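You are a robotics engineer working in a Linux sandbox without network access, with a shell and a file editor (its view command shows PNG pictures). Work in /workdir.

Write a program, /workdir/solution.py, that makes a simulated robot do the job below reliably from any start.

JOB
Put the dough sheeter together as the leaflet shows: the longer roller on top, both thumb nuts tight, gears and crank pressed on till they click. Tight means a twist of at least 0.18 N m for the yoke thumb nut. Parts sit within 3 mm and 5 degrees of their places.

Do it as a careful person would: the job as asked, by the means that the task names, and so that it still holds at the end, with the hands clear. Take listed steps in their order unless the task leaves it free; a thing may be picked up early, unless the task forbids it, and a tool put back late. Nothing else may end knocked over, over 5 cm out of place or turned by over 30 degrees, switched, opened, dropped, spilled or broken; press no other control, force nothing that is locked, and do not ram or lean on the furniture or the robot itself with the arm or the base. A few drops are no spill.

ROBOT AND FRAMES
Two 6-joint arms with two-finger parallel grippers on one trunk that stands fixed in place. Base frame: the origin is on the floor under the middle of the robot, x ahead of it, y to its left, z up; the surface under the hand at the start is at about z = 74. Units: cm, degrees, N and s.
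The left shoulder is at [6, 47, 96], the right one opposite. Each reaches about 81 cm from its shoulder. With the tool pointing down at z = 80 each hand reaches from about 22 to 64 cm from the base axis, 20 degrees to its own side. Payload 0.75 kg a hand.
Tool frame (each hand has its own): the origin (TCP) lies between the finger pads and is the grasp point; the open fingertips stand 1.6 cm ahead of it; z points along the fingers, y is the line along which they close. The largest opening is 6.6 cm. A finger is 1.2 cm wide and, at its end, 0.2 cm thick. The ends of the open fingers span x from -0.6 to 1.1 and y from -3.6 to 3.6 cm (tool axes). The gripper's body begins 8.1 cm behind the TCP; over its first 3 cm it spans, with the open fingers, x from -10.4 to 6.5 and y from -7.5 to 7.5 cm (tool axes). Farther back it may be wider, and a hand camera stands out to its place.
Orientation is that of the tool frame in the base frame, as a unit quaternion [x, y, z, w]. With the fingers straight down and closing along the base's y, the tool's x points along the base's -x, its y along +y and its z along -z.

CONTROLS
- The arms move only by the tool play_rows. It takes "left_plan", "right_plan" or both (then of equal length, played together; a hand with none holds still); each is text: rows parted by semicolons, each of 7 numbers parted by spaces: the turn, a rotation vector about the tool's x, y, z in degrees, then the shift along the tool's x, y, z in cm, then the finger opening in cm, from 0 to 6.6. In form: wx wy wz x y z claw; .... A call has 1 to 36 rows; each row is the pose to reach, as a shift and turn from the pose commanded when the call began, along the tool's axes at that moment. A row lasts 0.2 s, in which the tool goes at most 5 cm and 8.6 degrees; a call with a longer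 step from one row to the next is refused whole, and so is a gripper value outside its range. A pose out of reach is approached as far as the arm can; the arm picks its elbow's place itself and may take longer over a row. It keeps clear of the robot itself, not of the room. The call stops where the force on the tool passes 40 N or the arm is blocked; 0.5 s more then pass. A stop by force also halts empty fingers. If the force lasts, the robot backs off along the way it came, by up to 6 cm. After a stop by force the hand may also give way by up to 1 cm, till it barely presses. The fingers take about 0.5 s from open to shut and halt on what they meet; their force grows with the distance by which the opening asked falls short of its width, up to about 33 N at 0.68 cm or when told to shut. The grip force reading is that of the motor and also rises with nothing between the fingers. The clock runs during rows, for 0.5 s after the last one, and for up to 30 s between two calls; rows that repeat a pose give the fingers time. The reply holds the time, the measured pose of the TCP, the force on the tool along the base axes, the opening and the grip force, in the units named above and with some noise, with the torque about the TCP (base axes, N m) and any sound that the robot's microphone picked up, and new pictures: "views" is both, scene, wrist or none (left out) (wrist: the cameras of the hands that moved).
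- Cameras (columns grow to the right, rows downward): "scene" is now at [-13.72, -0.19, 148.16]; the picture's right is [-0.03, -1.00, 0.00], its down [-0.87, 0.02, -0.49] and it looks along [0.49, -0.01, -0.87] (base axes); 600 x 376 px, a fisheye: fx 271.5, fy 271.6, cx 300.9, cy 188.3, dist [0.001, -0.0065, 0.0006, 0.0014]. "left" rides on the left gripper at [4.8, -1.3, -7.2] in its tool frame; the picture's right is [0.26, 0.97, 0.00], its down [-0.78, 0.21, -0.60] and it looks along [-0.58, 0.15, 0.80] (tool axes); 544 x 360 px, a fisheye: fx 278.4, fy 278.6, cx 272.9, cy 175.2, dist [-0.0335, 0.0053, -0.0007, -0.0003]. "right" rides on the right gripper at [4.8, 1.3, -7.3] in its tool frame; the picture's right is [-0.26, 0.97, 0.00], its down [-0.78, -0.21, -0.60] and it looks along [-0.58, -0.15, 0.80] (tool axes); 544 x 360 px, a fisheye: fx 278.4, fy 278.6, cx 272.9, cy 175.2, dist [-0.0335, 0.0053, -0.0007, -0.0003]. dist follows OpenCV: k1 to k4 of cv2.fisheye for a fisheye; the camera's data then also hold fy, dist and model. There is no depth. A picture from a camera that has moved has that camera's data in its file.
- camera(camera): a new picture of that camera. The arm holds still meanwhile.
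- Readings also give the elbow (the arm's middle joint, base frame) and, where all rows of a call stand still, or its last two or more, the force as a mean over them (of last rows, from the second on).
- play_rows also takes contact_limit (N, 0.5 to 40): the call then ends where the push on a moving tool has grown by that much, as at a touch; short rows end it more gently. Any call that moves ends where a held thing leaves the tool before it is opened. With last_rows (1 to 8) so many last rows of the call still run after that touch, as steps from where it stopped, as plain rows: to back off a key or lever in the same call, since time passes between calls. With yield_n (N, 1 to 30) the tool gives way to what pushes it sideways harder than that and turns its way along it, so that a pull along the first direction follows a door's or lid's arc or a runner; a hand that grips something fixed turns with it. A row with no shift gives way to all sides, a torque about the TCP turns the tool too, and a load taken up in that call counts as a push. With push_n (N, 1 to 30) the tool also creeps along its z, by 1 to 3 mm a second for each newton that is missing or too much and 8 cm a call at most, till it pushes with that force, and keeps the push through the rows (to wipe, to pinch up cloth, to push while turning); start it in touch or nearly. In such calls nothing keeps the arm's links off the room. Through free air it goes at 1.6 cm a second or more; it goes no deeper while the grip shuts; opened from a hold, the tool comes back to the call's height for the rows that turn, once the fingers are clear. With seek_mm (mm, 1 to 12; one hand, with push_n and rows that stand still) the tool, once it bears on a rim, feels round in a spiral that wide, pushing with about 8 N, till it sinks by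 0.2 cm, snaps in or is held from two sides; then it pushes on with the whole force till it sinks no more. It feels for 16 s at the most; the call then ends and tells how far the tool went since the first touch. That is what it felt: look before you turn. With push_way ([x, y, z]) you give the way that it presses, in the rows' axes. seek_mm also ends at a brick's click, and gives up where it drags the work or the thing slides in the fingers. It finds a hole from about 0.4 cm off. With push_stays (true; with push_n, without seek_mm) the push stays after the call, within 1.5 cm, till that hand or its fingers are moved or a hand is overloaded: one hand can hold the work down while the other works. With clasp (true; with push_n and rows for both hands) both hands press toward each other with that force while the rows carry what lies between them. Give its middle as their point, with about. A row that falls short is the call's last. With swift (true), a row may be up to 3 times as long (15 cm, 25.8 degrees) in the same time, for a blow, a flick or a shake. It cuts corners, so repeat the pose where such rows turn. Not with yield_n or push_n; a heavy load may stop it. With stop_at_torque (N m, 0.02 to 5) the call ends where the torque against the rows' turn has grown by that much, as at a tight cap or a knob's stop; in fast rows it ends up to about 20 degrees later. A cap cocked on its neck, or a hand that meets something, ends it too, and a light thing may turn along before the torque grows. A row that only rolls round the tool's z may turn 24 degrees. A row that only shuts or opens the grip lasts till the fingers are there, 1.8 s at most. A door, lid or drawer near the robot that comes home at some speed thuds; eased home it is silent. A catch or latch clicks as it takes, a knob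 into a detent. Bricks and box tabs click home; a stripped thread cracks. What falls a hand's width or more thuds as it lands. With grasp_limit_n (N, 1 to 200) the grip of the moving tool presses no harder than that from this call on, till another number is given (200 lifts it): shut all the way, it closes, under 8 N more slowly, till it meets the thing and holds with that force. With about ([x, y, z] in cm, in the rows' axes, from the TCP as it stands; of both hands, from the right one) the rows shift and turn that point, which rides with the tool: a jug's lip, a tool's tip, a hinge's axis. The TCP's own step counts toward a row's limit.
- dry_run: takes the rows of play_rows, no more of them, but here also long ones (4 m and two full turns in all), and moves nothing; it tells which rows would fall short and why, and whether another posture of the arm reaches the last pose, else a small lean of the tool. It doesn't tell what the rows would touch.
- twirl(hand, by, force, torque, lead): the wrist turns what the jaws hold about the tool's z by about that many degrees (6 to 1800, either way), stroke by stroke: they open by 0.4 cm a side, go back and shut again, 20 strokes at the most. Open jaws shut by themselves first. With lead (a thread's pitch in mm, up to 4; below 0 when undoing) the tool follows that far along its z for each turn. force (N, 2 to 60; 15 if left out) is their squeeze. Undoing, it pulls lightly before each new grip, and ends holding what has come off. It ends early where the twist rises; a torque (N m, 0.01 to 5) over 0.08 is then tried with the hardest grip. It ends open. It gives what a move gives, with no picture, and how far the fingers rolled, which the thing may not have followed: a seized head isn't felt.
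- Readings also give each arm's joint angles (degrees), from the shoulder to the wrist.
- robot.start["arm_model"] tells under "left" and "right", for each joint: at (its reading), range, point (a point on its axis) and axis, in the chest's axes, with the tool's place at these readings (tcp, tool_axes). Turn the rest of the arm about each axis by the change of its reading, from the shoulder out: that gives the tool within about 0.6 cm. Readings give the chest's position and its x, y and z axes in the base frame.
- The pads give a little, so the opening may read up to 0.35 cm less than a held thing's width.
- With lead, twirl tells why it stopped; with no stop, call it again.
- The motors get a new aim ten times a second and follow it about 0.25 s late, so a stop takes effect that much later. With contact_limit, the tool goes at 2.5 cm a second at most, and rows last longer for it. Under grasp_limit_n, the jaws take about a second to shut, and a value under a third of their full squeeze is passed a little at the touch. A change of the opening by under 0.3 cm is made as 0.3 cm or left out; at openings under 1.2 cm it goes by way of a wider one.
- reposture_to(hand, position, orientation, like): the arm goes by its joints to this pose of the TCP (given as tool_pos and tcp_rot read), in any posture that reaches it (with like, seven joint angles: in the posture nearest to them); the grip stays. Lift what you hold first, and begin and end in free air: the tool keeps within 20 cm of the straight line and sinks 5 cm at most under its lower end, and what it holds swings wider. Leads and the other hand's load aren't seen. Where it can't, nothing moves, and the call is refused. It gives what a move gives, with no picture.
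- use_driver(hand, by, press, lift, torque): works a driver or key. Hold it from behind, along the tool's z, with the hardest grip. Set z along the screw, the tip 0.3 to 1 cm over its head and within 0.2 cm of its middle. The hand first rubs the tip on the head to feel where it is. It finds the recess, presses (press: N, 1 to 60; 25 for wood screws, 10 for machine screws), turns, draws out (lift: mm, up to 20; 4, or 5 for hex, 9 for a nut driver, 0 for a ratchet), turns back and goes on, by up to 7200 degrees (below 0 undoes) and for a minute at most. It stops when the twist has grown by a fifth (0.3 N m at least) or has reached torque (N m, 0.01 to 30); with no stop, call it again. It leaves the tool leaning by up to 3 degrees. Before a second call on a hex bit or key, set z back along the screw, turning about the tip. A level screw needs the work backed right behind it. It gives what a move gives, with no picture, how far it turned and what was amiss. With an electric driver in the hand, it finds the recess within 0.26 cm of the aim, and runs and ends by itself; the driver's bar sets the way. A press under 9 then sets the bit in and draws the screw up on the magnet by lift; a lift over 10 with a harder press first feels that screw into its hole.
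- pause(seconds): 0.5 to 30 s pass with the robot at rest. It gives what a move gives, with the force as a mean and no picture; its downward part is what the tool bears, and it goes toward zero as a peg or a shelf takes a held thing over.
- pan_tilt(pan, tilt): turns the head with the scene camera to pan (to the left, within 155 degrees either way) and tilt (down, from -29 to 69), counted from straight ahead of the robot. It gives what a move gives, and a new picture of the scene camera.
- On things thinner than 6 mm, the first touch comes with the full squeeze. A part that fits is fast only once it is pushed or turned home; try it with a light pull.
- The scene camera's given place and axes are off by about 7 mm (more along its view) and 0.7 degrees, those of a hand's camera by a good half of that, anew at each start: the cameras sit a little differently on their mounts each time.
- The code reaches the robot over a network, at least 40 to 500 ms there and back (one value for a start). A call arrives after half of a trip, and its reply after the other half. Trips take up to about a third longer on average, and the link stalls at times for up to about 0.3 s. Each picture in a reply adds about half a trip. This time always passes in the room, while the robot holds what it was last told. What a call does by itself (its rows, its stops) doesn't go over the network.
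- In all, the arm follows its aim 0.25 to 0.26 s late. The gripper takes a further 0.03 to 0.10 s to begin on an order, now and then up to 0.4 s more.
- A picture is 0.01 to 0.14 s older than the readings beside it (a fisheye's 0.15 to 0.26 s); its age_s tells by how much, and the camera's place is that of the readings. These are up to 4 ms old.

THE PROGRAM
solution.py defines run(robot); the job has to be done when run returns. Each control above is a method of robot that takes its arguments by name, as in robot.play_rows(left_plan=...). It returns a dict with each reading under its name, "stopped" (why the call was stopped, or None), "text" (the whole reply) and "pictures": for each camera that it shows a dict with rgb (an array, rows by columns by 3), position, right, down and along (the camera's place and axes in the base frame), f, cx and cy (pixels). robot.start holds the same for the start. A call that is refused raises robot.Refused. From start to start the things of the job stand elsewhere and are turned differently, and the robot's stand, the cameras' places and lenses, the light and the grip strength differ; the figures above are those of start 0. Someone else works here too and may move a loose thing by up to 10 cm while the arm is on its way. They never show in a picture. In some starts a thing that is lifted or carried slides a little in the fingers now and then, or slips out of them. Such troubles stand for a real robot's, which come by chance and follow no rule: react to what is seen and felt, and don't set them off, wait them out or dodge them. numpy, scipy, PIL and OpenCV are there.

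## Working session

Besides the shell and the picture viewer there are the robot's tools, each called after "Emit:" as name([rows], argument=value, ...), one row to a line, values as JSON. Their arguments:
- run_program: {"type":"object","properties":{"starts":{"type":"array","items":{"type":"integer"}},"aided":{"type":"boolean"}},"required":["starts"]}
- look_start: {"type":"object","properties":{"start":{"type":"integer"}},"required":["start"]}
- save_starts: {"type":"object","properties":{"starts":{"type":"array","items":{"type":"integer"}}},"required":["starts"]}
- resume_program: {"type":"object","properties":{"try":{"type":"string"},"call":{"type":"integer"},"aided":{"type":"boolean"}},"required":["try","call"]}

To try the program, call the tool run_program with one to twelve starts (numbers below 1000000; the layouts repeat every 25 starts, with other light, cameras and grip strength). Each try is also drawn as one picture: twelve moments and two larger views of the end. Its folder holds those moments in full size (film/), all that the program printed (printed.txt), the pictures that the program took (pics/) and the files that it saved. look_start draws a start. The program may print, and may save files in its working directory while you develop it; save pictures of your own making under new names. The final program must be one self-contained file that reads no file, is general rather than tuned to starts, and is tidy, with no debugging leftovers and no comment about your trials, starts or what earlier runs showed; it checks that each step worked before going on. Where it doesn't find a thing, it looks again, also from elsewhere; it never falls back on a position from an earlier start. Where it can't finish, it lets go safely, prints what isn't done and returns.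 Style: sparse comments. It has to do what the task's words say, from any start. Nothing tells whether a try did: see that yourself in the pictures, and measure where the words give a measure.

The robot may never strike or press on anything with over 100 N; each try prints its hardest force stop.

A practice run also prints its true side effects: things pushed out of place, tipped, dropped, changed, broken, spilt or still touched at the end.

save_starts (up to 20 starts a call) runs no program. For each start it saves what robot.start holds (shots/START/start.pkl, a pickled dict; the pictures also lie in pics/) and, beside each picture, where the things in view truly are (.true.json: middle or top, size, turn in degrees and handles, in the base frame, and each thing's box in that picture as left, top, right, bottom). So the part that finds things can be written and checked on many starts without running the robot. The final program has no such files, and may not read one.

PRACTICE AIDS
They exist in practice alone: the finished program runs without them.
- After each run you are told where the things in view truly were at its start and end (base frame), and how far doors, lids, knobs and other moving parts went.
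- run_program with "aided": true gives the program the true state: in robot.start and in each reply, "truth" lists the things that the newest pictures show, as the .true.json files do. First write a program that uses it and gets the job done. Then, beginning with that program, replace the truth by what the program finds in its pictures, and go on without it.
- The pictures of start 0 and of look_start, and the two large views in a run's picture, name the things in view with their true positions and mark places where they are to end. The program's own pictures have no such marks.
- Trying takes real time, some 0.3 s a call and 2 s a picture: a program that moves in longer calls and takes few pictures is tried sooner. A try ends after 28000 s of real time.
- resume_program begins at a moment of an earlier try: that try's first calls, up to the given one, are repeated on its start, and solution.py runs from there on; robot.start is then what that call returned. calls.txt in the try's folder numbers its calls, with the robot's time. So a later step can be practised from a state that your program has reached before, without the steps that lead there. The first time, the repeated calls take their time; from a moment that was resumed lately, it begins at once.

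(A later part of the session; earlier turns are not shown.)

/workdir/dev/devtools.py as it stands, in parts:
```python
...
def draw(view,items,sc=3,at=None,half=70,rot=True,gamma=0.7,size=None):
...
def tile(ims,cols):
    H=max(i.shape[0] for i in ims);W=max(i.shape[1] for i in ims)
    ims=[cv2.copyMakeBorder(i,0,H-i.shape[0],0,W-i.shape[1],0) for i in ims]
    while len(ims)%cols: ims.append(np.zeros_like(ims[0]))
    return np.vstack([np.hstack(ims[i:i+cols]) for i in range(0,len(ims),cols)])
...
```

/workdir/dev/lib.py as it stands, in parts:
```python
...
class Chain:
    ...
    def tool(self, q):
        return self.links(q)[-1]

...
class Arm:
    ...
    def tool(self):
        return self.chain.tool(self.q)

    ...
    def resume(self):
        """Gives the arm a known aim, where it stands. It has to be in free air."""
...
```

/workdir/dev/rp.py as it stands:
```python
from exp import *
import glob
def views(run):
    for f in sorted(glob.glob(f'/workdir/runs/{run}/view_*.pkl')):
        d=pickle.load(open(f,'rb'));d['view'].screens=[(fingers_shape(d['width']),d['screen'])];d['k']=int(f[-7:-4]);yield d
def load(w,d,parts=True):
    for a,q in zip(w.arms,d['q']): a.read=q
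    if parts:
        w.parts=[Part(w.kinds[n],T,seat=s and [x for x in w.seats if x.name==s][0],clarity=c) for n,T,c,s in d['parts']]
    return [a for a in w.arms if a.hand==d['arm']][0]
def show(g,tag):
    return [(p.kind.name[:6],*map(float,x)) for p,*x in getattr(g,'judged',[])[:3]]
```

```bash
cd /workdir; L=runs/037_start48/log.txt; n=$(grep -n "^right thumb nut cost" $L | head -1 | cut -d: -f1); sed -n "$((n-32)),$((n+95))p" $L | cut -c1-170
```

```text
  frame [-0.02 -0.03 -0.01 -0.01  0.1  -0.01] q 0.73 153.67
  seated 0.69 62.8 0.93 short 0.63
tighten right [ 0.  0. -1.] 320
  [view 118 seated]
  frame [-0.05 -0.03  0.04 -0.08  0.03  0.01] q 0.74 138.39
  seated 0.7 62.78 0.87 short 0.63
  at [ 0.07  0.01  0.01 -0.07  0.06  0.07]
  turned 319.63 2.45 [ 0.14 -0.02  0.03] [ 4.   4.1 -5.7] [-0.   -0.03 -0.2 ] 1337.9
  at [-0.06 -0.08  0.04  0.03  0.18 -0.34]
  turned 319.38 2.4 [ 0.04 -0.01  0.03] [ 0.5 -0.5 -0.3] [-0.01 -0.11 -0.03] 1363.1
  at [ 0.07 -0.07 -0.1  -0.02  0.01  0.03]
  turned 319.58 2.4 [ 0.12 -0.07  0.06] [ 2.   1.9 -0.4] [-0.01 -0.01 -0.14] 1390.1
  at [ 0.01 -0.05 -0.07  0.09 -0.02 -0.05]
   the right arm stopped: stopped in row 11 (right hand): the torque grew by the amount asked; the commanded pose is now the measured one
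  turned 44.31 2.42 [ 0.17 -0.08 -0.02] [-1.7 -1.7  0.6] [-0.07 -0.01 -0.08] 1406.7
  at [-0.02  0.03  0.27  0.48 -0.09  0.14]
  turned 319.41 2.4 [-0.03  0.08  0.05] [ 3.7  3.  -7.5] [-0.01 -0.02  0.1 ] 1431.0
  at [ 0.03  0.08  0.34  0.42 -0.36  0.26]
  turned 318.96 2.4 [-0.01 -0.16  0.04] [ 2.8  3.4 -8.4] [0.02 0.06 0.22] 1461.1
  at [ 0.09  0.07  0.24  0.23 -0.2   0.41]
  turned 319.32 2.4 [-0.02  0.17  0.05] [ 6.1  5.3 -7. ] [0.03 0.09 0.17] 1491.0
  at [-0.09 -0.05 -0.07 -0.2   0.27  0.31]
   the right arm stopped: stopped in row 7 (right hand): the torque grew by the amount asked; the commanded pose is now the measured one
  turned 186.68 2.4 [ 0.02 -0.01 -0.2 ] [-0.9 -0.9 -1.7] [ 0.05  0.01 -0.19] 1517.9
  at [ 0.21  0.18  0.47  0.66 -0.4   3.99]
  twist 6 3.67 [-0.05  0.01  0.09] [ 1.7  1.3 -0.8] 2.4
  twist 12 7.95 [-0.02 -0.03  0.36] [ 0.7 -1.5 -3.9] 2.38
  twist 18 13.28 [ 0.08 -0.06  0.48] [3.6 2.8 1.8] 2.4
  [view 119 seated]
  frame [ 0.    0.01  0.03 -0.03 -0.01  0.02] q 0.75 132.6
  seated 0.69 50.99 0.89 short 0.05
== checkpoint s11 after call 540
right thumb nut cost 2.47 right direct [ 45.   -30.57  75.27] t 1547.6 call 540
  [view 120 table]
  hover [ 0.03 -0.15 -0.    0.01  0.01  2.7 ] 8.97 16
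  at part [ 0.02 -0.04  0.01 -0.25 -0.2  -0.25] open 4.9
  width 2.38 of 2.5 z [-0.18  0.7  -0.69] [-2.8 -0.9  3.3]
  [view 121 hold]
  hold  [ 0.04  0.01  0.01  0.01 -0.02  0.01] q 0.66 | loose [-0.   -0.    0.11  0.14 -0.21  0.12] 0.66
  [view 122 hold]
  hold  [ 0.04  0.01  0.02 -0.01 -0.05 -0.05] q 0.66 | loose [-0.02 -0.    0.12  0.09 -0.7   0.04] 0.67
  frame [ 0.   -0.02  0.03  0.05  0.05 -0.02] q 0.72 223.51
  short -0.0 z [ 0.69  0.19 -0.7 ] right
  lined up [-0.05  0.03  1.46 -0.22  0.11 -0.29]
  feel 1.2 left 1.12 [ 0.35  0.1   1.12  0.24 -1.01 -0.05] [-6.9 -3.8 11.9]
  feel 1.2 left 0.61 [-0.1  -0.08  0.61 -0.15 -0.22  0.42] [ 4.7  3.6 -0.9]
  down 0.61 [-0.1  -0.08  0.61 -0.15 -0.22  0.42] [ 4.7  3.6 -0.9]
  [view 123 seated]
  frame [-0.   -0.04  0.02  0.01  0.09 -0.04] q 0.72 243.73
  seated 0.68 57.46 0.87 short 0.24
tighten right [ 0.  0. -1.] 320
  [view 124 seated]
  frame [ 0.03 -0.02  0.   -0.02  0.07  0.07] q 0.74 79.67
  seated 0.69 61.41 0.83 short 0.15
  at [ 0.02 -0.07 -0.02 -0.02  0.01  0.14]
  turned 319.9 2.45 [ 0.05 -0.04 -0.01] [ 1.9  1.6 -1.5] [-0.01 -0.03 -0.06] 1610.9
  at [-0.02  0.05  0.09  0.01 -0.06 -0.29]
  turned 320.03 2.4 [0.04 0.   0.02] [2.7 1.6 0.1] [ 0.04 -0.05  0.07] 1636.9
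  at [ 0.05 -0.05  0.06 -0.07 -0.1  -0.22]
  turned 319.75 2.4 [ 0.05 -0.05  0.01] [3.  1.5 0.9] [-0.01 -0.07  0.05] 1665.1
  at [-0.07 -0.04  0.05 -0.11 -0.09 -0.17]
  turned 319.95 2.4 [-0.07  0.01  0.01] [ 3.5  1.2 -0.2] [ 0.01 -0.05  0.03] 1691.0
  at [-0.    0.02 -0.01 -0.15  0.03 -0.38]
  turned 319.66 2.42 [-0.05  0.09 -0.02] [4.8 2.  0.5] [-0.02 -0.09 -0.04] 1717.6
  at [-0.    0.01 -0.02 -0.05 -0.01 -0.25]
  turned 319.77 2.45 [-0.01  0.09  0.  ] [ 2.4  1.7 -0.3] [ 0.01 -0.03  0.02] 1742.8
  at [ 0.02 -0.04  0.07  0.07  0.02 -0.13]
  turned 319.75 2.48 [0.   0.09 0.01] [4.3 1.2 0. ] [ 0.05 -0.01  0.08] 1768.5
  at [-0.09  0.04 -0.03  0.15 -0.12 -0.04]
  turned 319.67 2.5 [ 0.    0.06 -0.01] [4.8 3.  0.7] [ 0.04 -0.11  0.01] 1798.0
  at [ 0.07 -0.05 -0.04 -0.17 -0.01 -0.07]
  turned 320.02 2.48 [ 0.05 -0.03 -0.02] [2.5 1.2 0.4] [-0.   -0.06 -0.02] 1823.2
  at [-0.06 -0.03  0.05 -0.04 -0.16  0.  ]
  turned 319.9 2.4 [ 0.04 -0.07 -0.01] [2.1 0.2 1. ] [ 0.03 -0.04  0.01] 1849.4
  at [ 0.04 -0.03  0.01 -0.08 -0.09 -0.26]
  turned 319.81 2.4 [ 0.03 -0.05 -0.01] [1.9 2.1 0.5] [-0.03 -0.1   0.03] 1874.2
  at [ 0.04 -0.07  0.08 -0.09 -0.11  0.03]
  turned 319.92 2.4 [-0.04  0.11  0.  ] [3.6 2.5 0.7] [ 0.07 -0.04  0.06] 1900.5
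  at [ 0.04 -0.06  0.03 -0.14 -0.19  0.09]
  turned 319.95 2.4 [ 0.03 -0.07 -0.01] [1.6 1.  0.2] [-0.   -0.06  0.04] 1929.2
SETBACK right thumb nut the right thumb nut is not tight call 640
  [view 125 seated]
  frame [-0.    0.01 -0.01  0.03  0.06 -0.02] q 0.76 112.02
  seated 0.73 38.58 0.66 short -0.01
tighten right [ 0.  0. -1.] 320
  [view 126 seated]
  frame [ 0.05  0.    0.   -0.    0.07  0.06] q 0.74 80.1
  seated 0.68 60.47 0.87 short 0.13
  at [-0.04 -0.05  0.01  0.01  0.07  0.14]
  turned 319.85 2.42 [-0.02  0.01  0.  ] [ 2.7  2.4 -1.8] [-0.02 -0.12 -0.01] 1970.5
  at [-0.15 -0.01  0.07 -0.24 -0.17  0.13]
  turned 320.1 2.42 [ 0.04 -0.04  0.01] [1.  0.6 0.3] [ 0.02 -0.12  0.05] 1999.4
  at [-0.   -0.01  0.04 -0.   -0.07  0.04]
  turned 319.9 2.45 [-0.04  0.06 -0.04] [3.2 3.7 0. ] [-0.01 -0.04  0.02] 2027.5
  at [-0.05 -0.05  0.02 -0.08  0.05  0.13]
  turned 320.05 2.48 [-0.03  0.05  0.  ] [ 3.3  2.7 -0.1] [-0.01 -0.03  0.04] 2053.6
  at [ 0.01 -0.07 -0.   -0.11 -0.08 -0.12]
  turned 319.95 2.5 [-0.03  0.05  0.02] [ 2.9  0.7 -0.2] [-0.07 -0.06  0.04] 2081.9
  at [ 0.01 -0.1  -0.04 -0.07 -0.14 -0.08]
  turned 320.19 2.48 [-0.04  0.11  0.03] [5.  3.1 0.1] [-0.04 -0.14 -0.05] 2110.9
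  at [-0.01 -0.06 -0.1  -0.14 -0.13  0.02]
  turned 320.04 2.45 [-0.01  0.05  0.  ] [4.9 3.3 0.7] [-0.07 -0.05 -0.04] 2140.3
  at [-0.06 -0.11 -0.06 -0.16  0.01 -0.48]
  turned 320.07 2.4 [-0.02  0.03 -0.02] [3.8 2.6 0.2] [-0.07 -0.1  -0.05] 2167.1
  at [ 0.05 -0.05  0.03 -0.06 -0.28 -0.09]
  turned 319.89 2.4 [ 0.01 -0.06  0.02] [ 3.3  1.6 -0.2] [ 0.02 -0.05  0.04] 2196.2
  at [-0.01  0.   -0.01 -0.25 -0.17  0.01]
  turned 320.03 2.4 [-0.03  0.1   0.04] [ 4.5  2.9 -0.1] [ 0.   -0.06 -0.  ] 2224.5
  at [-0.04 -0.13  0.03 -0.06 -0.26 -0.04]
  turned 319.91 2.42 [ 0.03  0.02 -0.01] [4.  1.6 0.3] [-0.11 -0.08  0.05] 2252.4
  at [-0.07 -0.06 -0.02 -0.14 -0.19 -0.24]
  turned 319.83 2.45 [-0.05  0.07  0.02] [3.6 1.4 0.1] [-0.01 -0.11 -0.01] 2281.7
  at [-0.03 -0.04 -0.03 -0.22 -0.05  0.17]
  turned 319.81 2.48 [0.05 0.03 0.  ] [3.4 3.5 0.7] [-0.02 -0.1  -0.03] 2310.4
SETBACK right thumb nut the right thumb nut is not tight call 724
  [view 127 seated]
  frame [-0.01  0.03  0.01  0.06  0.13 -0.02] q 0.72 372.79
  seated 0.66 41.37 0.96 short -0.02
tighten right [ 0.  0. -1.] 320
  [view 128 seated]
  frame [ 0.04 -0.    0.    0.    0.06  0.07] q 0.74 79.91
  seated 0.67 59.63 0.87 short 0.11
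  at [-0.1  -0.04  0.05 -0.01 -0.22 -0.05]
  turned 320.23 2.5 [-0.02  0.08  0.  ] [ 3.6  1.6 -1.9] [-0.09 -0.11 -0.  ] 2355.7
  at [-0.14  0.01  0.06  0.01 -0.03 -0.07]
  turned 319.85 2.48 [-0.02  0.06 -0.01] [ 3.4  1.3 -1.1] [-0.09 -0.08  0.06] 2383.7
  at [-0.1  -0.11 -0.02  0.01 -0.04 -0.25]
  turned 320.12 2.42 [ 0.05 -0.05 -0.02] [ 1.1  1.6 -0.4] [-0.01 -0.17  0.01] 2413.5
```

```bash
cd /workdir; L=runs/037_start43/log.txt; n=$(grep -n "push crank" $L | head -1 | cut -d: -f1); sed -n "$((n-2)),$((n+28))p" $L | cut -c1-170; echo; grep -B32 -A12 "not tight" $L | cut -c1-150
```

```text
  seated 0.71 55.28 0.93 short 0.04
== checkpoint s8 after call 387
  push crank [ 64.5  -11.96  75.01] 7.94 True ('right', array([ 0.94, -7.  ]), array([ 65.56, -18.03,  75.01])) call 387
  [view 106 table]
  hover [-0.02  0.   -0.   -0.08 -0.02 -0.01] 10.57 15
  at part [-0.05  0.14  0.01  0.24 -0.11  0.39] open 4.2
  width 1.71 of 1.8 z [ 0.1   0.74 -0.66] [-4.1  0.5  2.8]
  [view 107 hold]
  hold  [-0.05  0.01  0.   -0.06  0.24 -0.01] q 0.55 | loose [-0.16 -0.02  0.21  0.    0.25  0.01] 0.63
  laid [34.76 -4.82 74.  ] [-0.19  0.21  0.01  0.35  0.28  0.12] [-1.8 -3.3  3.2]
  [view 108 table]
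left yoke cost 1.67 right direct [ 42.39 -42.87  74.5 ] t 1125.5 call 406
  [view 111 table]
  hover [-0.02  0.07  0.   -0.04 -0.03  0.45] 14.25 16
  at part [ 0.09  0.07  0.09  0.09 -0.13 -0.01] open 4.2
  width 1.71 of 1.8 z [-0.52 -0.32 -0.79] [1.2 0.8 4. ]
  [view 112 hold]
  hold  [-0.03  0.03  0.03  0.09 -0.04 -0.14] q 0.6 | loose [-0.07 -0.01  0.16  1.98  0.19  1.39] 0.7
  [view 113 hold]
  hold  [-0.01 -0.    0.03  0.02 -0.03  0.05] q 0.63 | loose [-0.02 -0.02  0.13  0.42 -0.15  0.32] 0.67
  frame [-0.03 -0.06  0.02 -0.05  0.    0.05] q 0.72 179.67
  short -0.0 z [ 0.61 -0.   -0.8 ] right
  lined up [-0.01 -0.02  2.62  0.09  0.11 -0.1 ]
  feel 2.2 left 1.67 [ 0.03 -0.09  1.67 -0.02 -0.11 -0.23] [0.8 0.6 0.2]
  feel 1.0 left 0.35 [ 0.01 -0.06  0.35 -0.07 -0.01 -0.32] [-0.4 -1.2  0.7]
  down 0.12 [ 0.05  0.09  0.12  0.18 -0.35 -0.39] [-1.4 -0.6  2.6]
  [view 114 seated]
  frame [ 0.02 -0.03  0.05 -0.18 -0.02  0.02] q 0.71 173.23
  seated 0.67 103.26 0.96 short 0.07
== checkpoint s9 after call 421
right yoke cost 0.06 right direct [34.61 -4.54 74.5 ] t 1154.6 call 421

  at [ 0.02 -0.06  0.08 -0.02 -0.17  0.13]
  turned 116.31 2.51 [ 0.28 -0.08  0.08] [-6.9 -7.6 -1. ] [-0.02 -0.01  0.07] 1493.4
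  at [ 0.05 -0.09  0.08 -0.03 -0.17 -0.11]
  turned 115.39 2.43 [-0.04  0.02  0.04] [-3.5 -5.1 -0.9] [-0.02 -0.    0.05] 1507.7
  at [-0.01 -0.06  0.11  0.26 -0.19 -0.17]
  turned 115.94 2.39 [ 0.24 -0.12  0.1 ] [-6.2 -9.  -1.3] [-0.02 -0.02  0.03] 1520.2
  at [-0.01 -0.06  0.05  0.22 -0.14 -0.17]
  turned 115.92 2.43 [ 0.19 -0.01  0.06] [-6.1 -7.  -0.1] [ 0.01 -0.01  0.07] 1531.9
  at [-0.05  0.02  0.04  0.23 -0.18 -0.06]
  turned 115.6 2.51 [ 0.07 -0.02  0.03] [-3.6 -6.3 -1.8] [ 0.01 -0.02  0.09] 1544.0
  at [ 0.01  0.03  0.11  0.21 -0.17 -0.2 ]
  turned 116.08 2.47 [ 0.27 -0.08  0.03] [-5.5 -7.8 -1. ] [ 0.03 -0.02  0.08] 1557.9
  at [ 0.03  0.04  0.1   0.26 -0.04  0.02]
  turned 114.39 2.39 [ 0.21 -0.06  0.35] [-3.6 -6.4 -1.3] [ 0.1  -0.05  0.09] 1569.2
  at [-0.02 -0.07  0.13  0.05 -0.09 -0.04]
  turned 114.3 2.39 [ 0.11 -0.04  0.3 ] [-3.4 -6.2 -1.5] [ 0.08 -0.04  0.06] 1580.3
  at [ 0.    0.03  0.07  0.2  -0.2  -0.04]
  turned 114.28 2.39 [ 0.15 -0.06  0.3 ] [-4.1 -7.3 -2.5] [ 0.04 -0.04  0.01] 1591.5
  at [ 0.   -0.07  0.1   0.13 -0.09 -0.22]
  turned 114.47 2.39 [0.01 0.02 0.28] [-4.9 -7.5 -0.9] [ 0.04 -0.03  0.03] 1604.1
  at [-0.06  0.06  0.04  0.11 -0.22  0.03]
  turned 114.49 2.39 [0.12 0.02 0.31] [-4.4 -7.7 -1.6] [ 0.09 -0.04  0.02] 1616.8
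  at [-0.02 -0.04  0.11  0.09 -0.05  0.01]
  turned 114.57 2.39 [ 0.12 -0.07  0.29] [-4.1 -7.4 -1.1] [-0.   -0.03  0.08] 1628.5
  at [0.   0.06 0.02 0.16 0.02 0.16]
  turned 114.76 2.39 [ 0.15 -0.03  0.31] [-4.4 -5.7 -1.5] [ 0.07 -0.05  0.  ] 1642.0
  at [ 0.03 -0.03  0.    0.22 -0.05 -0.04]
  turned 114.66 2.39 [0.16 0.   0.25] [-5.1 -7.5 -1.9] [-0.03 -0.03 -0.01] 1655.4
  at [ 0.01 -0.06  0.06  0.11 -0.11 -0.33]
  turned 114.9 2.39 [0.11 0.   0.24] [-3.6 -6.8 -2.4] [ 0.11 -0.06  0.02] 1667.2
  at [ 0.01 -0.08  0.01  0.28 -0.22  0.1 ]
  turned 114.98 2.39 [0.11 0.04 0.23] [-5.7 -8.2 -0.8] [ 0.03 -0.04  0.03] 1680.7
SETBACK left thumb nut the left thumb nut is not tight call 609
  [view 141 seated]
  frame [ 0.01  0.01 -0.   -0.07 -0.02  0.08] q 0.7 157.54
  seated 0.69 39.58 0.94 short 0.02
tighten right [-0.09  0.37 -0.92] 116
  [view 142 seated]
  frame [ 0.03  0.04 -0.   -0.02 -0.   -0.06] q 0.72 36.64
  seated 0.69 57.41 0.93 short 0.02
  at [-0.07 -0.01 -0.04  0.02  0.02  0.06]
  turned 115.02 2.39 [0.15 0.01 0.24] [-3.3 -6.3 -1.8] [ 0.06 -0.03 -0.06] 1705.6
  at [-0.02 -0.05  0.04  0.17  0.05 -0.12]
  turned 115.2 2.39 [0.2  0.01 0.21] [-5.1 -7.8 -1.9] [-0.01 -0.02  0.01] 1716.5
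  at [ 0.07 -0.06  0.01 -0.02 -0.28 -0.28]
```

```bash
cd /workdir; grep -n "heard" runs/037_start48/replies.txt | head; L=runs/037_start43/log.txt; n=$(grep -n "not tight" $L | head -1 | cut -d: -f1); sed -n "$((n+8)),$((n+50))p" $L | grep -v "^  at" | cut -c1-130;  grep -h "twist" runs/03[2-7]_start*/log.txt | awk '{print}' | head -0; python - <<'E'
import glob,re,numpy as np
for f in sorted(glob.glob('/workdir/runs/03[457]_start*/log.txt')):
    cur=None
    for l in open(f):
        if l.startswith('tighten'): cur=[f.split('/')[-2],l.split()[-1],[],[]]
        elif cur and l.startswith('  turned'): cur[2].append(float(re.findall(r'\[(.*?)\]',l)[0].split()[2]))
        elif cur and l.startswith('  twist'): cur[3].append(float(re.findall(r'\[(.*?)\]',l)[0].split()[2]))
        elif cur and (l.startswith('==') or 'SETBACK' in l):
            if cur[1]!='320' or len(cur[3])>3: print(cur[0],cur[1],'free %.2f'%np.median(cur[2][:5]),len(cur[2]),cur[2][-3:],cur[3])
            cur=None
E
```

```text
  turned 115.02 2.39 [0.15 0.01 0.24] [-3.3 -6.3 -1.8] [ 0.06 -0.03 -0.06] 1705.6
  turned 115.2 2.39 [0.2  0.01 0.21] [-5.1 -7.8 -1.9] [-0.01 -0.02  0.01] 1716.5
  turned 115.53 2.39 [0.2  0.01 0.2 ] [-4.3 -7.5  0.5] [-0.03 -0.02  0.03] 1729.8
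  turned 115.13 2.39 [0.16 0.   0.22] [-5.7 -6.8 -0.9] [ 0.01 -0.01  0.01] 1742.3
  turned 115.58 2.39 [ 0.23 -0.01  0.2 ] [-4.2 -6.4 -1. ] [ 0.04 -0.04  0.03] 1753.5
  turned 115.51 2.39 [ 0.21 -0.03  0.18] [-3.4 -7.  -1.3] [ 0.06 -0.03  0.02] 1765.0
  turned 115.51 2.39 [ 0.27 -0.01  0.21] [-4.4 -7.8 -2. ] [ 0.07 -0.03 -0.01] 1776.7
  turned 115.52 2.39 [ 0.2  -0.01  0.16] [-5.3 -6.5 -0.1] [ 0.06 -0.04 -0.01] 1789.4
  turned 115.83 2.39 [ 0.26 -0.03  0.1 ] [-4.5 -8.2 -1.4] [ 0.04 -0.02 -0.03] 1803.1
  turned 115.61 2.39 [0.15 0.01 0.13] [-4.1 -7.1 -1.7] [ 0.   -0.02 -0.02] 1813.8
  turned 115.63 2.39 [0.12 0.06 0.08] [-2.5 -4.9 -0.7] [ 0.07 -0.04  0.03] 1827.3
  turned 115.93 2.39 [ 0.27 -0.05  0.14] [-4.8 -7.5 -1.1] [ 0.03 -0.03 -0.02] 1839.6
  turned 115.93 2.43 [ 0.18 -0.06  0.07] [-4.9 -6.2 -1.6] [-0.   -0.02  0.01] 1853.0
  turned 115.84 2.43 [-0.01  0.03  0.02] [-2.9 -4.1 -0.1] [ 0.02 -0.03  0.01] 1866.4
  turned 115.73 2.43 [ 0.11 -0.03  0.04] [-4.7 -6.6 -2.2] [ 0.03 -0.03  0.  ] 1877.8
  turned 115.66 2.43 [ 0.07 -0.01  0.08] [-5.  -7.9 -1.4] [ 0.01 -0.02  0.04] 1891.2
  turned 115.64 2.43 [0.08 0.   0.1 ] [-4.4 -6.4 -0.7] [ 0.02 -0.03  0.03] 1903.0
  turned 115.9 2.43 [ 0.12 -0.05  0.06] [-5.4 -7.1 -0.6] [ 0.06 -0.04  0.01] 1914.0
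   the right arm stopped: stopped in row 3 (right hand): the torque grew by the amount asked; the commanded pose is now the measur
  turned 1.81 2.47 [ 0.15 -0.17 -0.28] [-5.6 -3.6 -2.4] [-0.04  0.07  0.01] 1921.7
  twist 6 3.97 [-0.06  0.13  0.14] [ 9.2  7.8 -5.1] 2.47
  twist 12 9.86 [-0.12  0.18  0.14] [ 9.3  9.1 -4.8] 2.39
  twist 18 14.58 [-0.06  0.08  0.37] [ 8.7  7.4 -5.1] 2.39
034_start16 140 free 0.04 16 [0.04, 0.07, -0.1] [0.2, 0.02, 0.28, 0.45, 0.39]
035_start0 320 free 0.02 9 [0.05, 0.03, -0.11] [0.22, 0.13, 0.1, 0.03, 0.23, 0.4]
035_start0 320 free 0.01 9 [0.02, 0.05, -0.25] [0.27, 0.15, 0.06, 0.08, 0.36, 0.39]
035_start10 124 free 0.05 21 [0.04, -0.03, 0.05] [-0.02, 0.05, 0.03, 0.04, 0.02, 0.19, 0.42]
035_start12 320 free 0.03 9 [-0.01, 0.06, -0.32] [0.04, 0.05, 0.02, 0.05, 0.06, 0.04, 0.53]
035_start13 140 free 0.03 21 [0.0, 0.54, 0.01] [0.03, 0.03, 0.02, 0.04, 0.01, 0.06, 0.0, 0.05, 0.03, 0.05, 0.04, 0.01, 0.02, 0.06, 0.06, 0.06, 0.05, 0.04, 0.3]
035_start13 140 free 0.03 17 [0.02, -0.01, 0.02] [0.06, 0.3, 0.46]
035_start15 320 free 0.05 8 [-0.02, 0.02, 0.02] [0.02, 0.05, 0.06, 0.01, 0.08, 0.04, 0.06, 0.08, 0.42, 0.57]
035_start15 320 free 0.01 9 [0.03, -0.07, -0.02] [0.05, 0.05, 0.05, 0.05, 0.06, 0.03, 0.06, 0.25, 0.32, 0.26, 0.17, 0.05]
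035_start19 320 free 0.02 9 [0.04, 0.01, 0.06] [-0.02, 0.21, 0.48, 0.31]
035_start20 320 free 0.03 8 [-0.02, 0.06, -0.29] [0.27, 0.24, 0.04, -0.05, 0.22, 0.46]
035_start20 320 free 0.03 8 [0.07, 0.06, -0.28] [0.21, 0.1, 0.0, 0.19, 0.41, 0.39]
035_start23 320 free 0.03 8 [0.04, 0.08, -0.13] [0.22, 0.17, 0.05, 0.17, 0.4, 0.39]
035_start23 320 free 0.05 8 [0.06, 0.04, -0.2] [0.16, 0.08, 0.11, 0.46, 0.34]
035_start24 320 free 0.01 9 [0.0, -0.02, -0.08] [0.07, 0.0, 0.08, 0.03, 0.03, 0.0, 0.33]
035_start6 320 free 0.05 9 [0.02, 0.06, -0.07] [0.13, -0.03, 0.25, 0.48, 0.32]
035_start6 320 free 0.01 8 [0.05, 0.07, -0.05] [0.11, 0.03, 0.31, 0.41]
035_start9 320 free -0.02 9 [0.01, 0.04, -0.31] [0.17, 0.03, 0.14, 0.42, 0.44]
037_start31 320 free 0.06 8 [0.05, 0.06, -0.17] [0.05, 0.04, 0.04, 0.06, 0.05, 0.06, 0.06, 0.36, 0.33]
037_start31 320 free 0.01 10 [-0.03, 0.02, -0.01] [-0.01, 0.04, 0.04, 0.02, 0.02, 0.05, 0.05, 0.08, 0.01, 0.02, 0.05, 0.02, -0.02, 0.16, 0.42, 0.39]
037_start32 320 free 0.03 7 [0.03, 0.05, -0.11] [0.11, 0.04, 0.2, 0.48, 0.42]
037_start32 320 free 0.05 8 [0.05, 0.04, -0.12] [0.27, 0.15, 0.11, 0.08, 0.34, 0.48]
037_start43 116 free 0.05 28 [0.25, 0.24, 0.23] []
037_start43 116 free 0.21 19 [0.1, 0.06, -0.28] [0.14, 0.14, 0.37, 0.38]
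037_start43 320 free 0.04 7 [0.02, 0.02, -0.05] [0.07, 0.16, 0.37, 0.38]
037_start49 320 free 0.05 9 [0.11, -0.01, -0.1] [0.1, 0.08, 0.1, 0.06, 0.09, 0.11, 0.09, 0.05, 0.32, 0.37]
037_start49 320 free 0.02 8 [0.06, 0.05, -0.21] [0.03, 0.04, 0.05, 0.06, 0.0, 0.03, 0.05, -0.08, 0.19, 0.47, 0.32]
```

```bash
cd /workdir; L=runs/037_start32/log.txt; n=$(grep -n "^white gear cost" $L | head -1 | cut -d: -f1); sed -n "$((n)),$((n+75))p" $L | grep -v "view" | cut -c1-150; cd dev; cat v1.py; python v1.py 037_start48 120,121,122,123
```

```text
white gear cost 0.03 right direct [ 41.96 -21.97  75.1 ] t 1257.8 call 508
  hover [ 0.05  0.04 -0.    0.01 -0.04 -0.6 ] 13.21 16
  at part [ 0.03 -0.02  0.06 -0.09  0.14 -0.4 ] open 4.46
  width 1.92 of 2.06 z [-0.1  -0.08 -0.99] [2.  1.1 5.6]
  hold  [ 0.04 -0.   -0.   -0.1  -0.04  0.28] q 0.62 | loose [ 0.06 -0.   -0.02 -0.21 -0.87  0.25] 0.63
  hold  [ 0.01  0.01 -0.02 -0.09 -0.07 -0.42] q 0.61 | loose [ 0.06  0.03 -0.16 -0.03 -0.76 -0.43] 0.63
  frame [-0.05  0.03 -0.02 -0.08  0.11 -0.02] q 0.68 81.69
  short -0.0 z [ 0.01  0.99 -0.13] right
  lined up [ 0.01 -2.29 -0.05 -0.48  0.14  0.37]
  feel 2.0 left 1.92 [ 1.02 -1.92 -0.05 -0.22  0.29 -0.68] [ -6.8 -15.9   4.4]
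  feel 2.0 left 1.92 [ 1.02 -1.92 -0.05 -0.22  0.29 -0.68] [ -6.8 -15.9   4.4]
  feel 2.0 left 1.92 [ 1.02 -1.92 -0.05 -0.22  0.29 -0.68] [ -6.8 -15.9   4.4]
  feel 2.0 left 1.92 [ 1.02 -1.92 -0.05 -0.22  0.29 -0.68] [ -6.8 -15.9   4.4]
SETBACK white gear the white gear does not go in call 524
  hold  [-0.01  0.   -0.01 -0.17 -0.03  0.27] q 0.62 | loose [ 0.01  0.   -0.07 -1.33 -0.13 -0.  ] 0.63
  frame [-0.04  0.12  0.01 -0.01  0.08  0.04] q 0.67 82.37
  short -0.0 z [-0.07  0.99 -0.11] right
  lined up [ 0.07 -2.43 -0.06 -0.47  0.31  0.21]
  feel 2.0 left 2.04 [ 1.02 -2.04 -0.11 -0.3   0.44 -0.62] [ -7.8 -17.3   4.2]
  feel 2.0 left 2.04 [ 1.02 -2.04 -0.11 -0.3   0.44 -0.62] [ -7.8 -17.3   4.2]
  feel 2.0 left 2.04 [ 1.02 -2.04 -0.11 -0.3   0.44 -0.62] [ -7.8 -17.3   4.2]
  feel 2.0 left 2.04 [ 1.02 -2.04 -0.11 -0.3   0.44 -0.62] [ -7.8 -17.3   4.2]
SETBACK white gear the white gear does not go in call 530
  hold  [ 0.01  0.01 -0.02 -0.23  0.04  0.14] q 0.62 | loose [ 0.04  0.01 -0.14 -1.39  0.68  0.04] 0.64
  frame [-0.02  0.01  0.02 -0.05  0.02 -0.11] q 0.73 68.91
  short -0.0 z [ 0.04  0.99 -0.14] right
  lined up [ 0.12 -2.39 -0.1  -0.3   0.26 -0.12]
  feel 2.0 left 1.91 [ 1.12 -1.91 -0.11 -0.19  0.43 -1.11] [ -8.7 -16.8   5.2]
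  feel 2.0 left 1.91 [ 1.12 -1.91 -0.11 -0.19  0.43 -1.11] [ -8.7 -16.8   5.2]
  feel 2.0 left 1.91 [ 1.12 -1.91 -0.11 -0.19  0.43 -1.11] [ -8.7 -16.8   5.2]
  feel 2.0 left 1.91 [ 1.12 -1.91 -0.11 -0.19  0.43 -1.11] [ -8.7 -16.8   5.2]
SETBACK white gear the white gear does not go in call 538
  hold  [-0.03 -0.02 -0.01 -0.22 -0.02  0.44] q 0.61 | loose [-0.01 -0.   -0.08 -1.69 -0.44 -0.24] 0.62
  frame [-0.02  0.07  0.   -0.02  0.04  0.04] q 0.67 72.41
  short -0.0 z [-0.04  0.99 -0.13] right
  lined up [ 0.01 -2.25 -0.06 -0.52  0.33  0.4 ]
  feel 2.0 left 1.97 [ 1.11 -1.97 -0.08 -0.1  -0.22 -0.72] [ -8.5 -16.4   5.2]
  feel 2.0 left 1.97 [ 1.11 -1.97 -0.08 -0.1  -0.22 -0.72] [ -8.5 -16.4   5.2]
  feel 2.0 left 1.97 [ 1.11 -1.97 -0.08 -0.1  -0.22 -0.72] [ -8.5 -16.4   5.2]
  feel 2.0 left 1.97 [ 1.11 -1.97 -0.08 -0.1  -0.22 -0.72] [ -8.5 -16.4   5.2]
SETBACK white gear the white gear does not go in call 544
  hold  [ 0.02 -0.02 -0.02 -0.06  0.21 -0.31] q 0.63 | loose [ 0.06  0.01 -0.14  0.51  1.12 -0.17] 0.64
  frame [-0.04  0.06  0.04 -0.08 -0.07 -0.19] q 0.68 128.1
  short -0.0 z [ 0.13  0.99 -0.05] right
  lined up [-0.08 -2.22 -0.03 -0.29 -0.02  0.25]
  feel 2.0 left 1.29 [ 0.14 -1.29 -0.05 -0.23  0.07 -0.21] [-2.9 -2.5  1.6]
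  press 9 [ 0.11 10.52  1.6 ] [ 0.1  -0.07 -0.06 -0.17 -0.08 -0.01] []
  press 16 [-3.57 11.65  1.68] [-0.01  0.01 -0.08 -0.25 -0.01 -0.  ] ['snap']
  down 0.03 [ 0.   -0.03 -0.08 -0.29 -0.06  0.03] [-0.8 -1.4  2.4]
  frame [-0.04  0.04  0.03 -0.13 -0.05 -0.2 ] q 0.68 128.05
  seated 0.64 132.7 0.5 short 0.17
  frame [ 0.03  0.02 -0.01  0.09 -0.02  0.04] q 0.67 293.15
  seated 0.61 133.09 0.67 short 0.06
== checkpoint s13 after call 562
red gear cost 0.13 right direct [28.41  8.38 75.1 ] t 1356.5 call 562
  hover [ 0.01 -0.1  -0.    0.02  0.01 -0.05] 12.3 16
  at part [-0.03 -0.08 -0.07 -0.39  0.27 -0.21] open 4.46
  width 2.0 of 2.06 z [ 0.11  0.22 -0.97] [0.4 2.  4.8]
  hold SLID [ 0.13 -0.    0.01 -0.01 -0.04  0.23] q 0.28 | loose [ 0.09  0.02  0.09 -0.42 -3.18  5.51] 0.37
  laid [31.47  5.5  74.  ] [ 0.08  0.    0.02 -0.15  0.19 -0.12] [-0.4 -0.5  5.8]
red gear cost 0.03 right direct [31.53  5.32 75.1 ] t 1389.6 call 577
  hover [ 0.01  0.01  0.    0.   -0.02 72.37] 11.7 16
  at part [ 0.02  0.05  0.09 -0.39  0.34 -0.07] open 4.46
from rp import *
# python v1.py run k,k,k [half] : logged views with the parts as believed
run=sys.argv[1];ks=eval('['+sys.argv[2]+']');half=int(sys.argv[3]) if len(sys.argv)>3 else 0
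w=resume(f'{run}/ck_cal.pkl',None);ims=[]
for d in views(run):
    if d['k'] not in ks: continue
    arm=load(w,d);v=d['view'];t=w.parts[d['target']] if d['target'] is not None else None
    if d.get('held'): t=w.parts[d['held'][0]];t.pose=arm.tool@d['held'][1]
    items=[(p.kind.shape,p.pose,(255,0,255),w.scenery([p])) for p in w.parts if half==0 or p is t]
    im=draw(v,items,at=t.centre,half=half,size=390,rot=False) if half and t else draw(v,items,sc=1.15,rot=False)
    cv2.putText(im,f'{d["k"]} {d.get("tag")}',(4,16),0,.55,(255,255,0),2);ims.append(im)
cv2.imwrite('../tmp/a.png',tile(ims,min(len(ims),5 if half else 3)))
```

```bash
cd /workdir/dev; python v1.py 037_start48 120,121,122,123,117,118 50; python - <<'E'
from rp import *
ims=[]
w=resume('037_start48/ck_cal.pkl',None)
for d in views('037_start48'):
    if d['k'] in (115,116,117,118,119,120,121,122,123,124):
        arm=load(w,d);v=d['view'];t=w.parts[d['target']] if d['target'] is not None else None
        if d.get('held'): t=w.parts[d['held'][0]];t.pose=arm.tool@d['held'][1]
        im=draw(v,[],at=t.centre,half=40,size=330,rot=False);cv2.putText(im,f'{d["k"]} {d.get("tag")}',(4,16),0,.55,(255,255,0),2);ims.append(im)
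cv2.imwrite('../tmp/a.png',tile(ims,5))
E
grep -n "def nut_shape" -A8 ../src/20_shapes.py; grep -c heard ../runs/037_start4[38]/replies.txt
```

```text
143:def nut_shape():
144-    return Shape([drum(1.26, (0, 1.2))], [hole(0.3, 1.2), hole(0.3, 0, facing=-1)])
145-
146-
147-def gear_shape():
148-    tooth = prism([(x, s * y) for s in SIDES for x, y in ((1.2, 0.26), (1.75, 0.26), (2.17, 0.1))], (0, 0.95))
149-    return Shape([drum(1.03, (0.95, 2.2)), drum(1.45, (0, 0.95), n=20)] + [carry(spin(Z, 36 * k), tooth) for k in range(10)],
150-                 [hole(0.4, 2.2), hole(0.4, 0, facing=-1)])
151-
../runs/037_start43/replies.txt:2
../runs/037_start48/replies.txt:0
```

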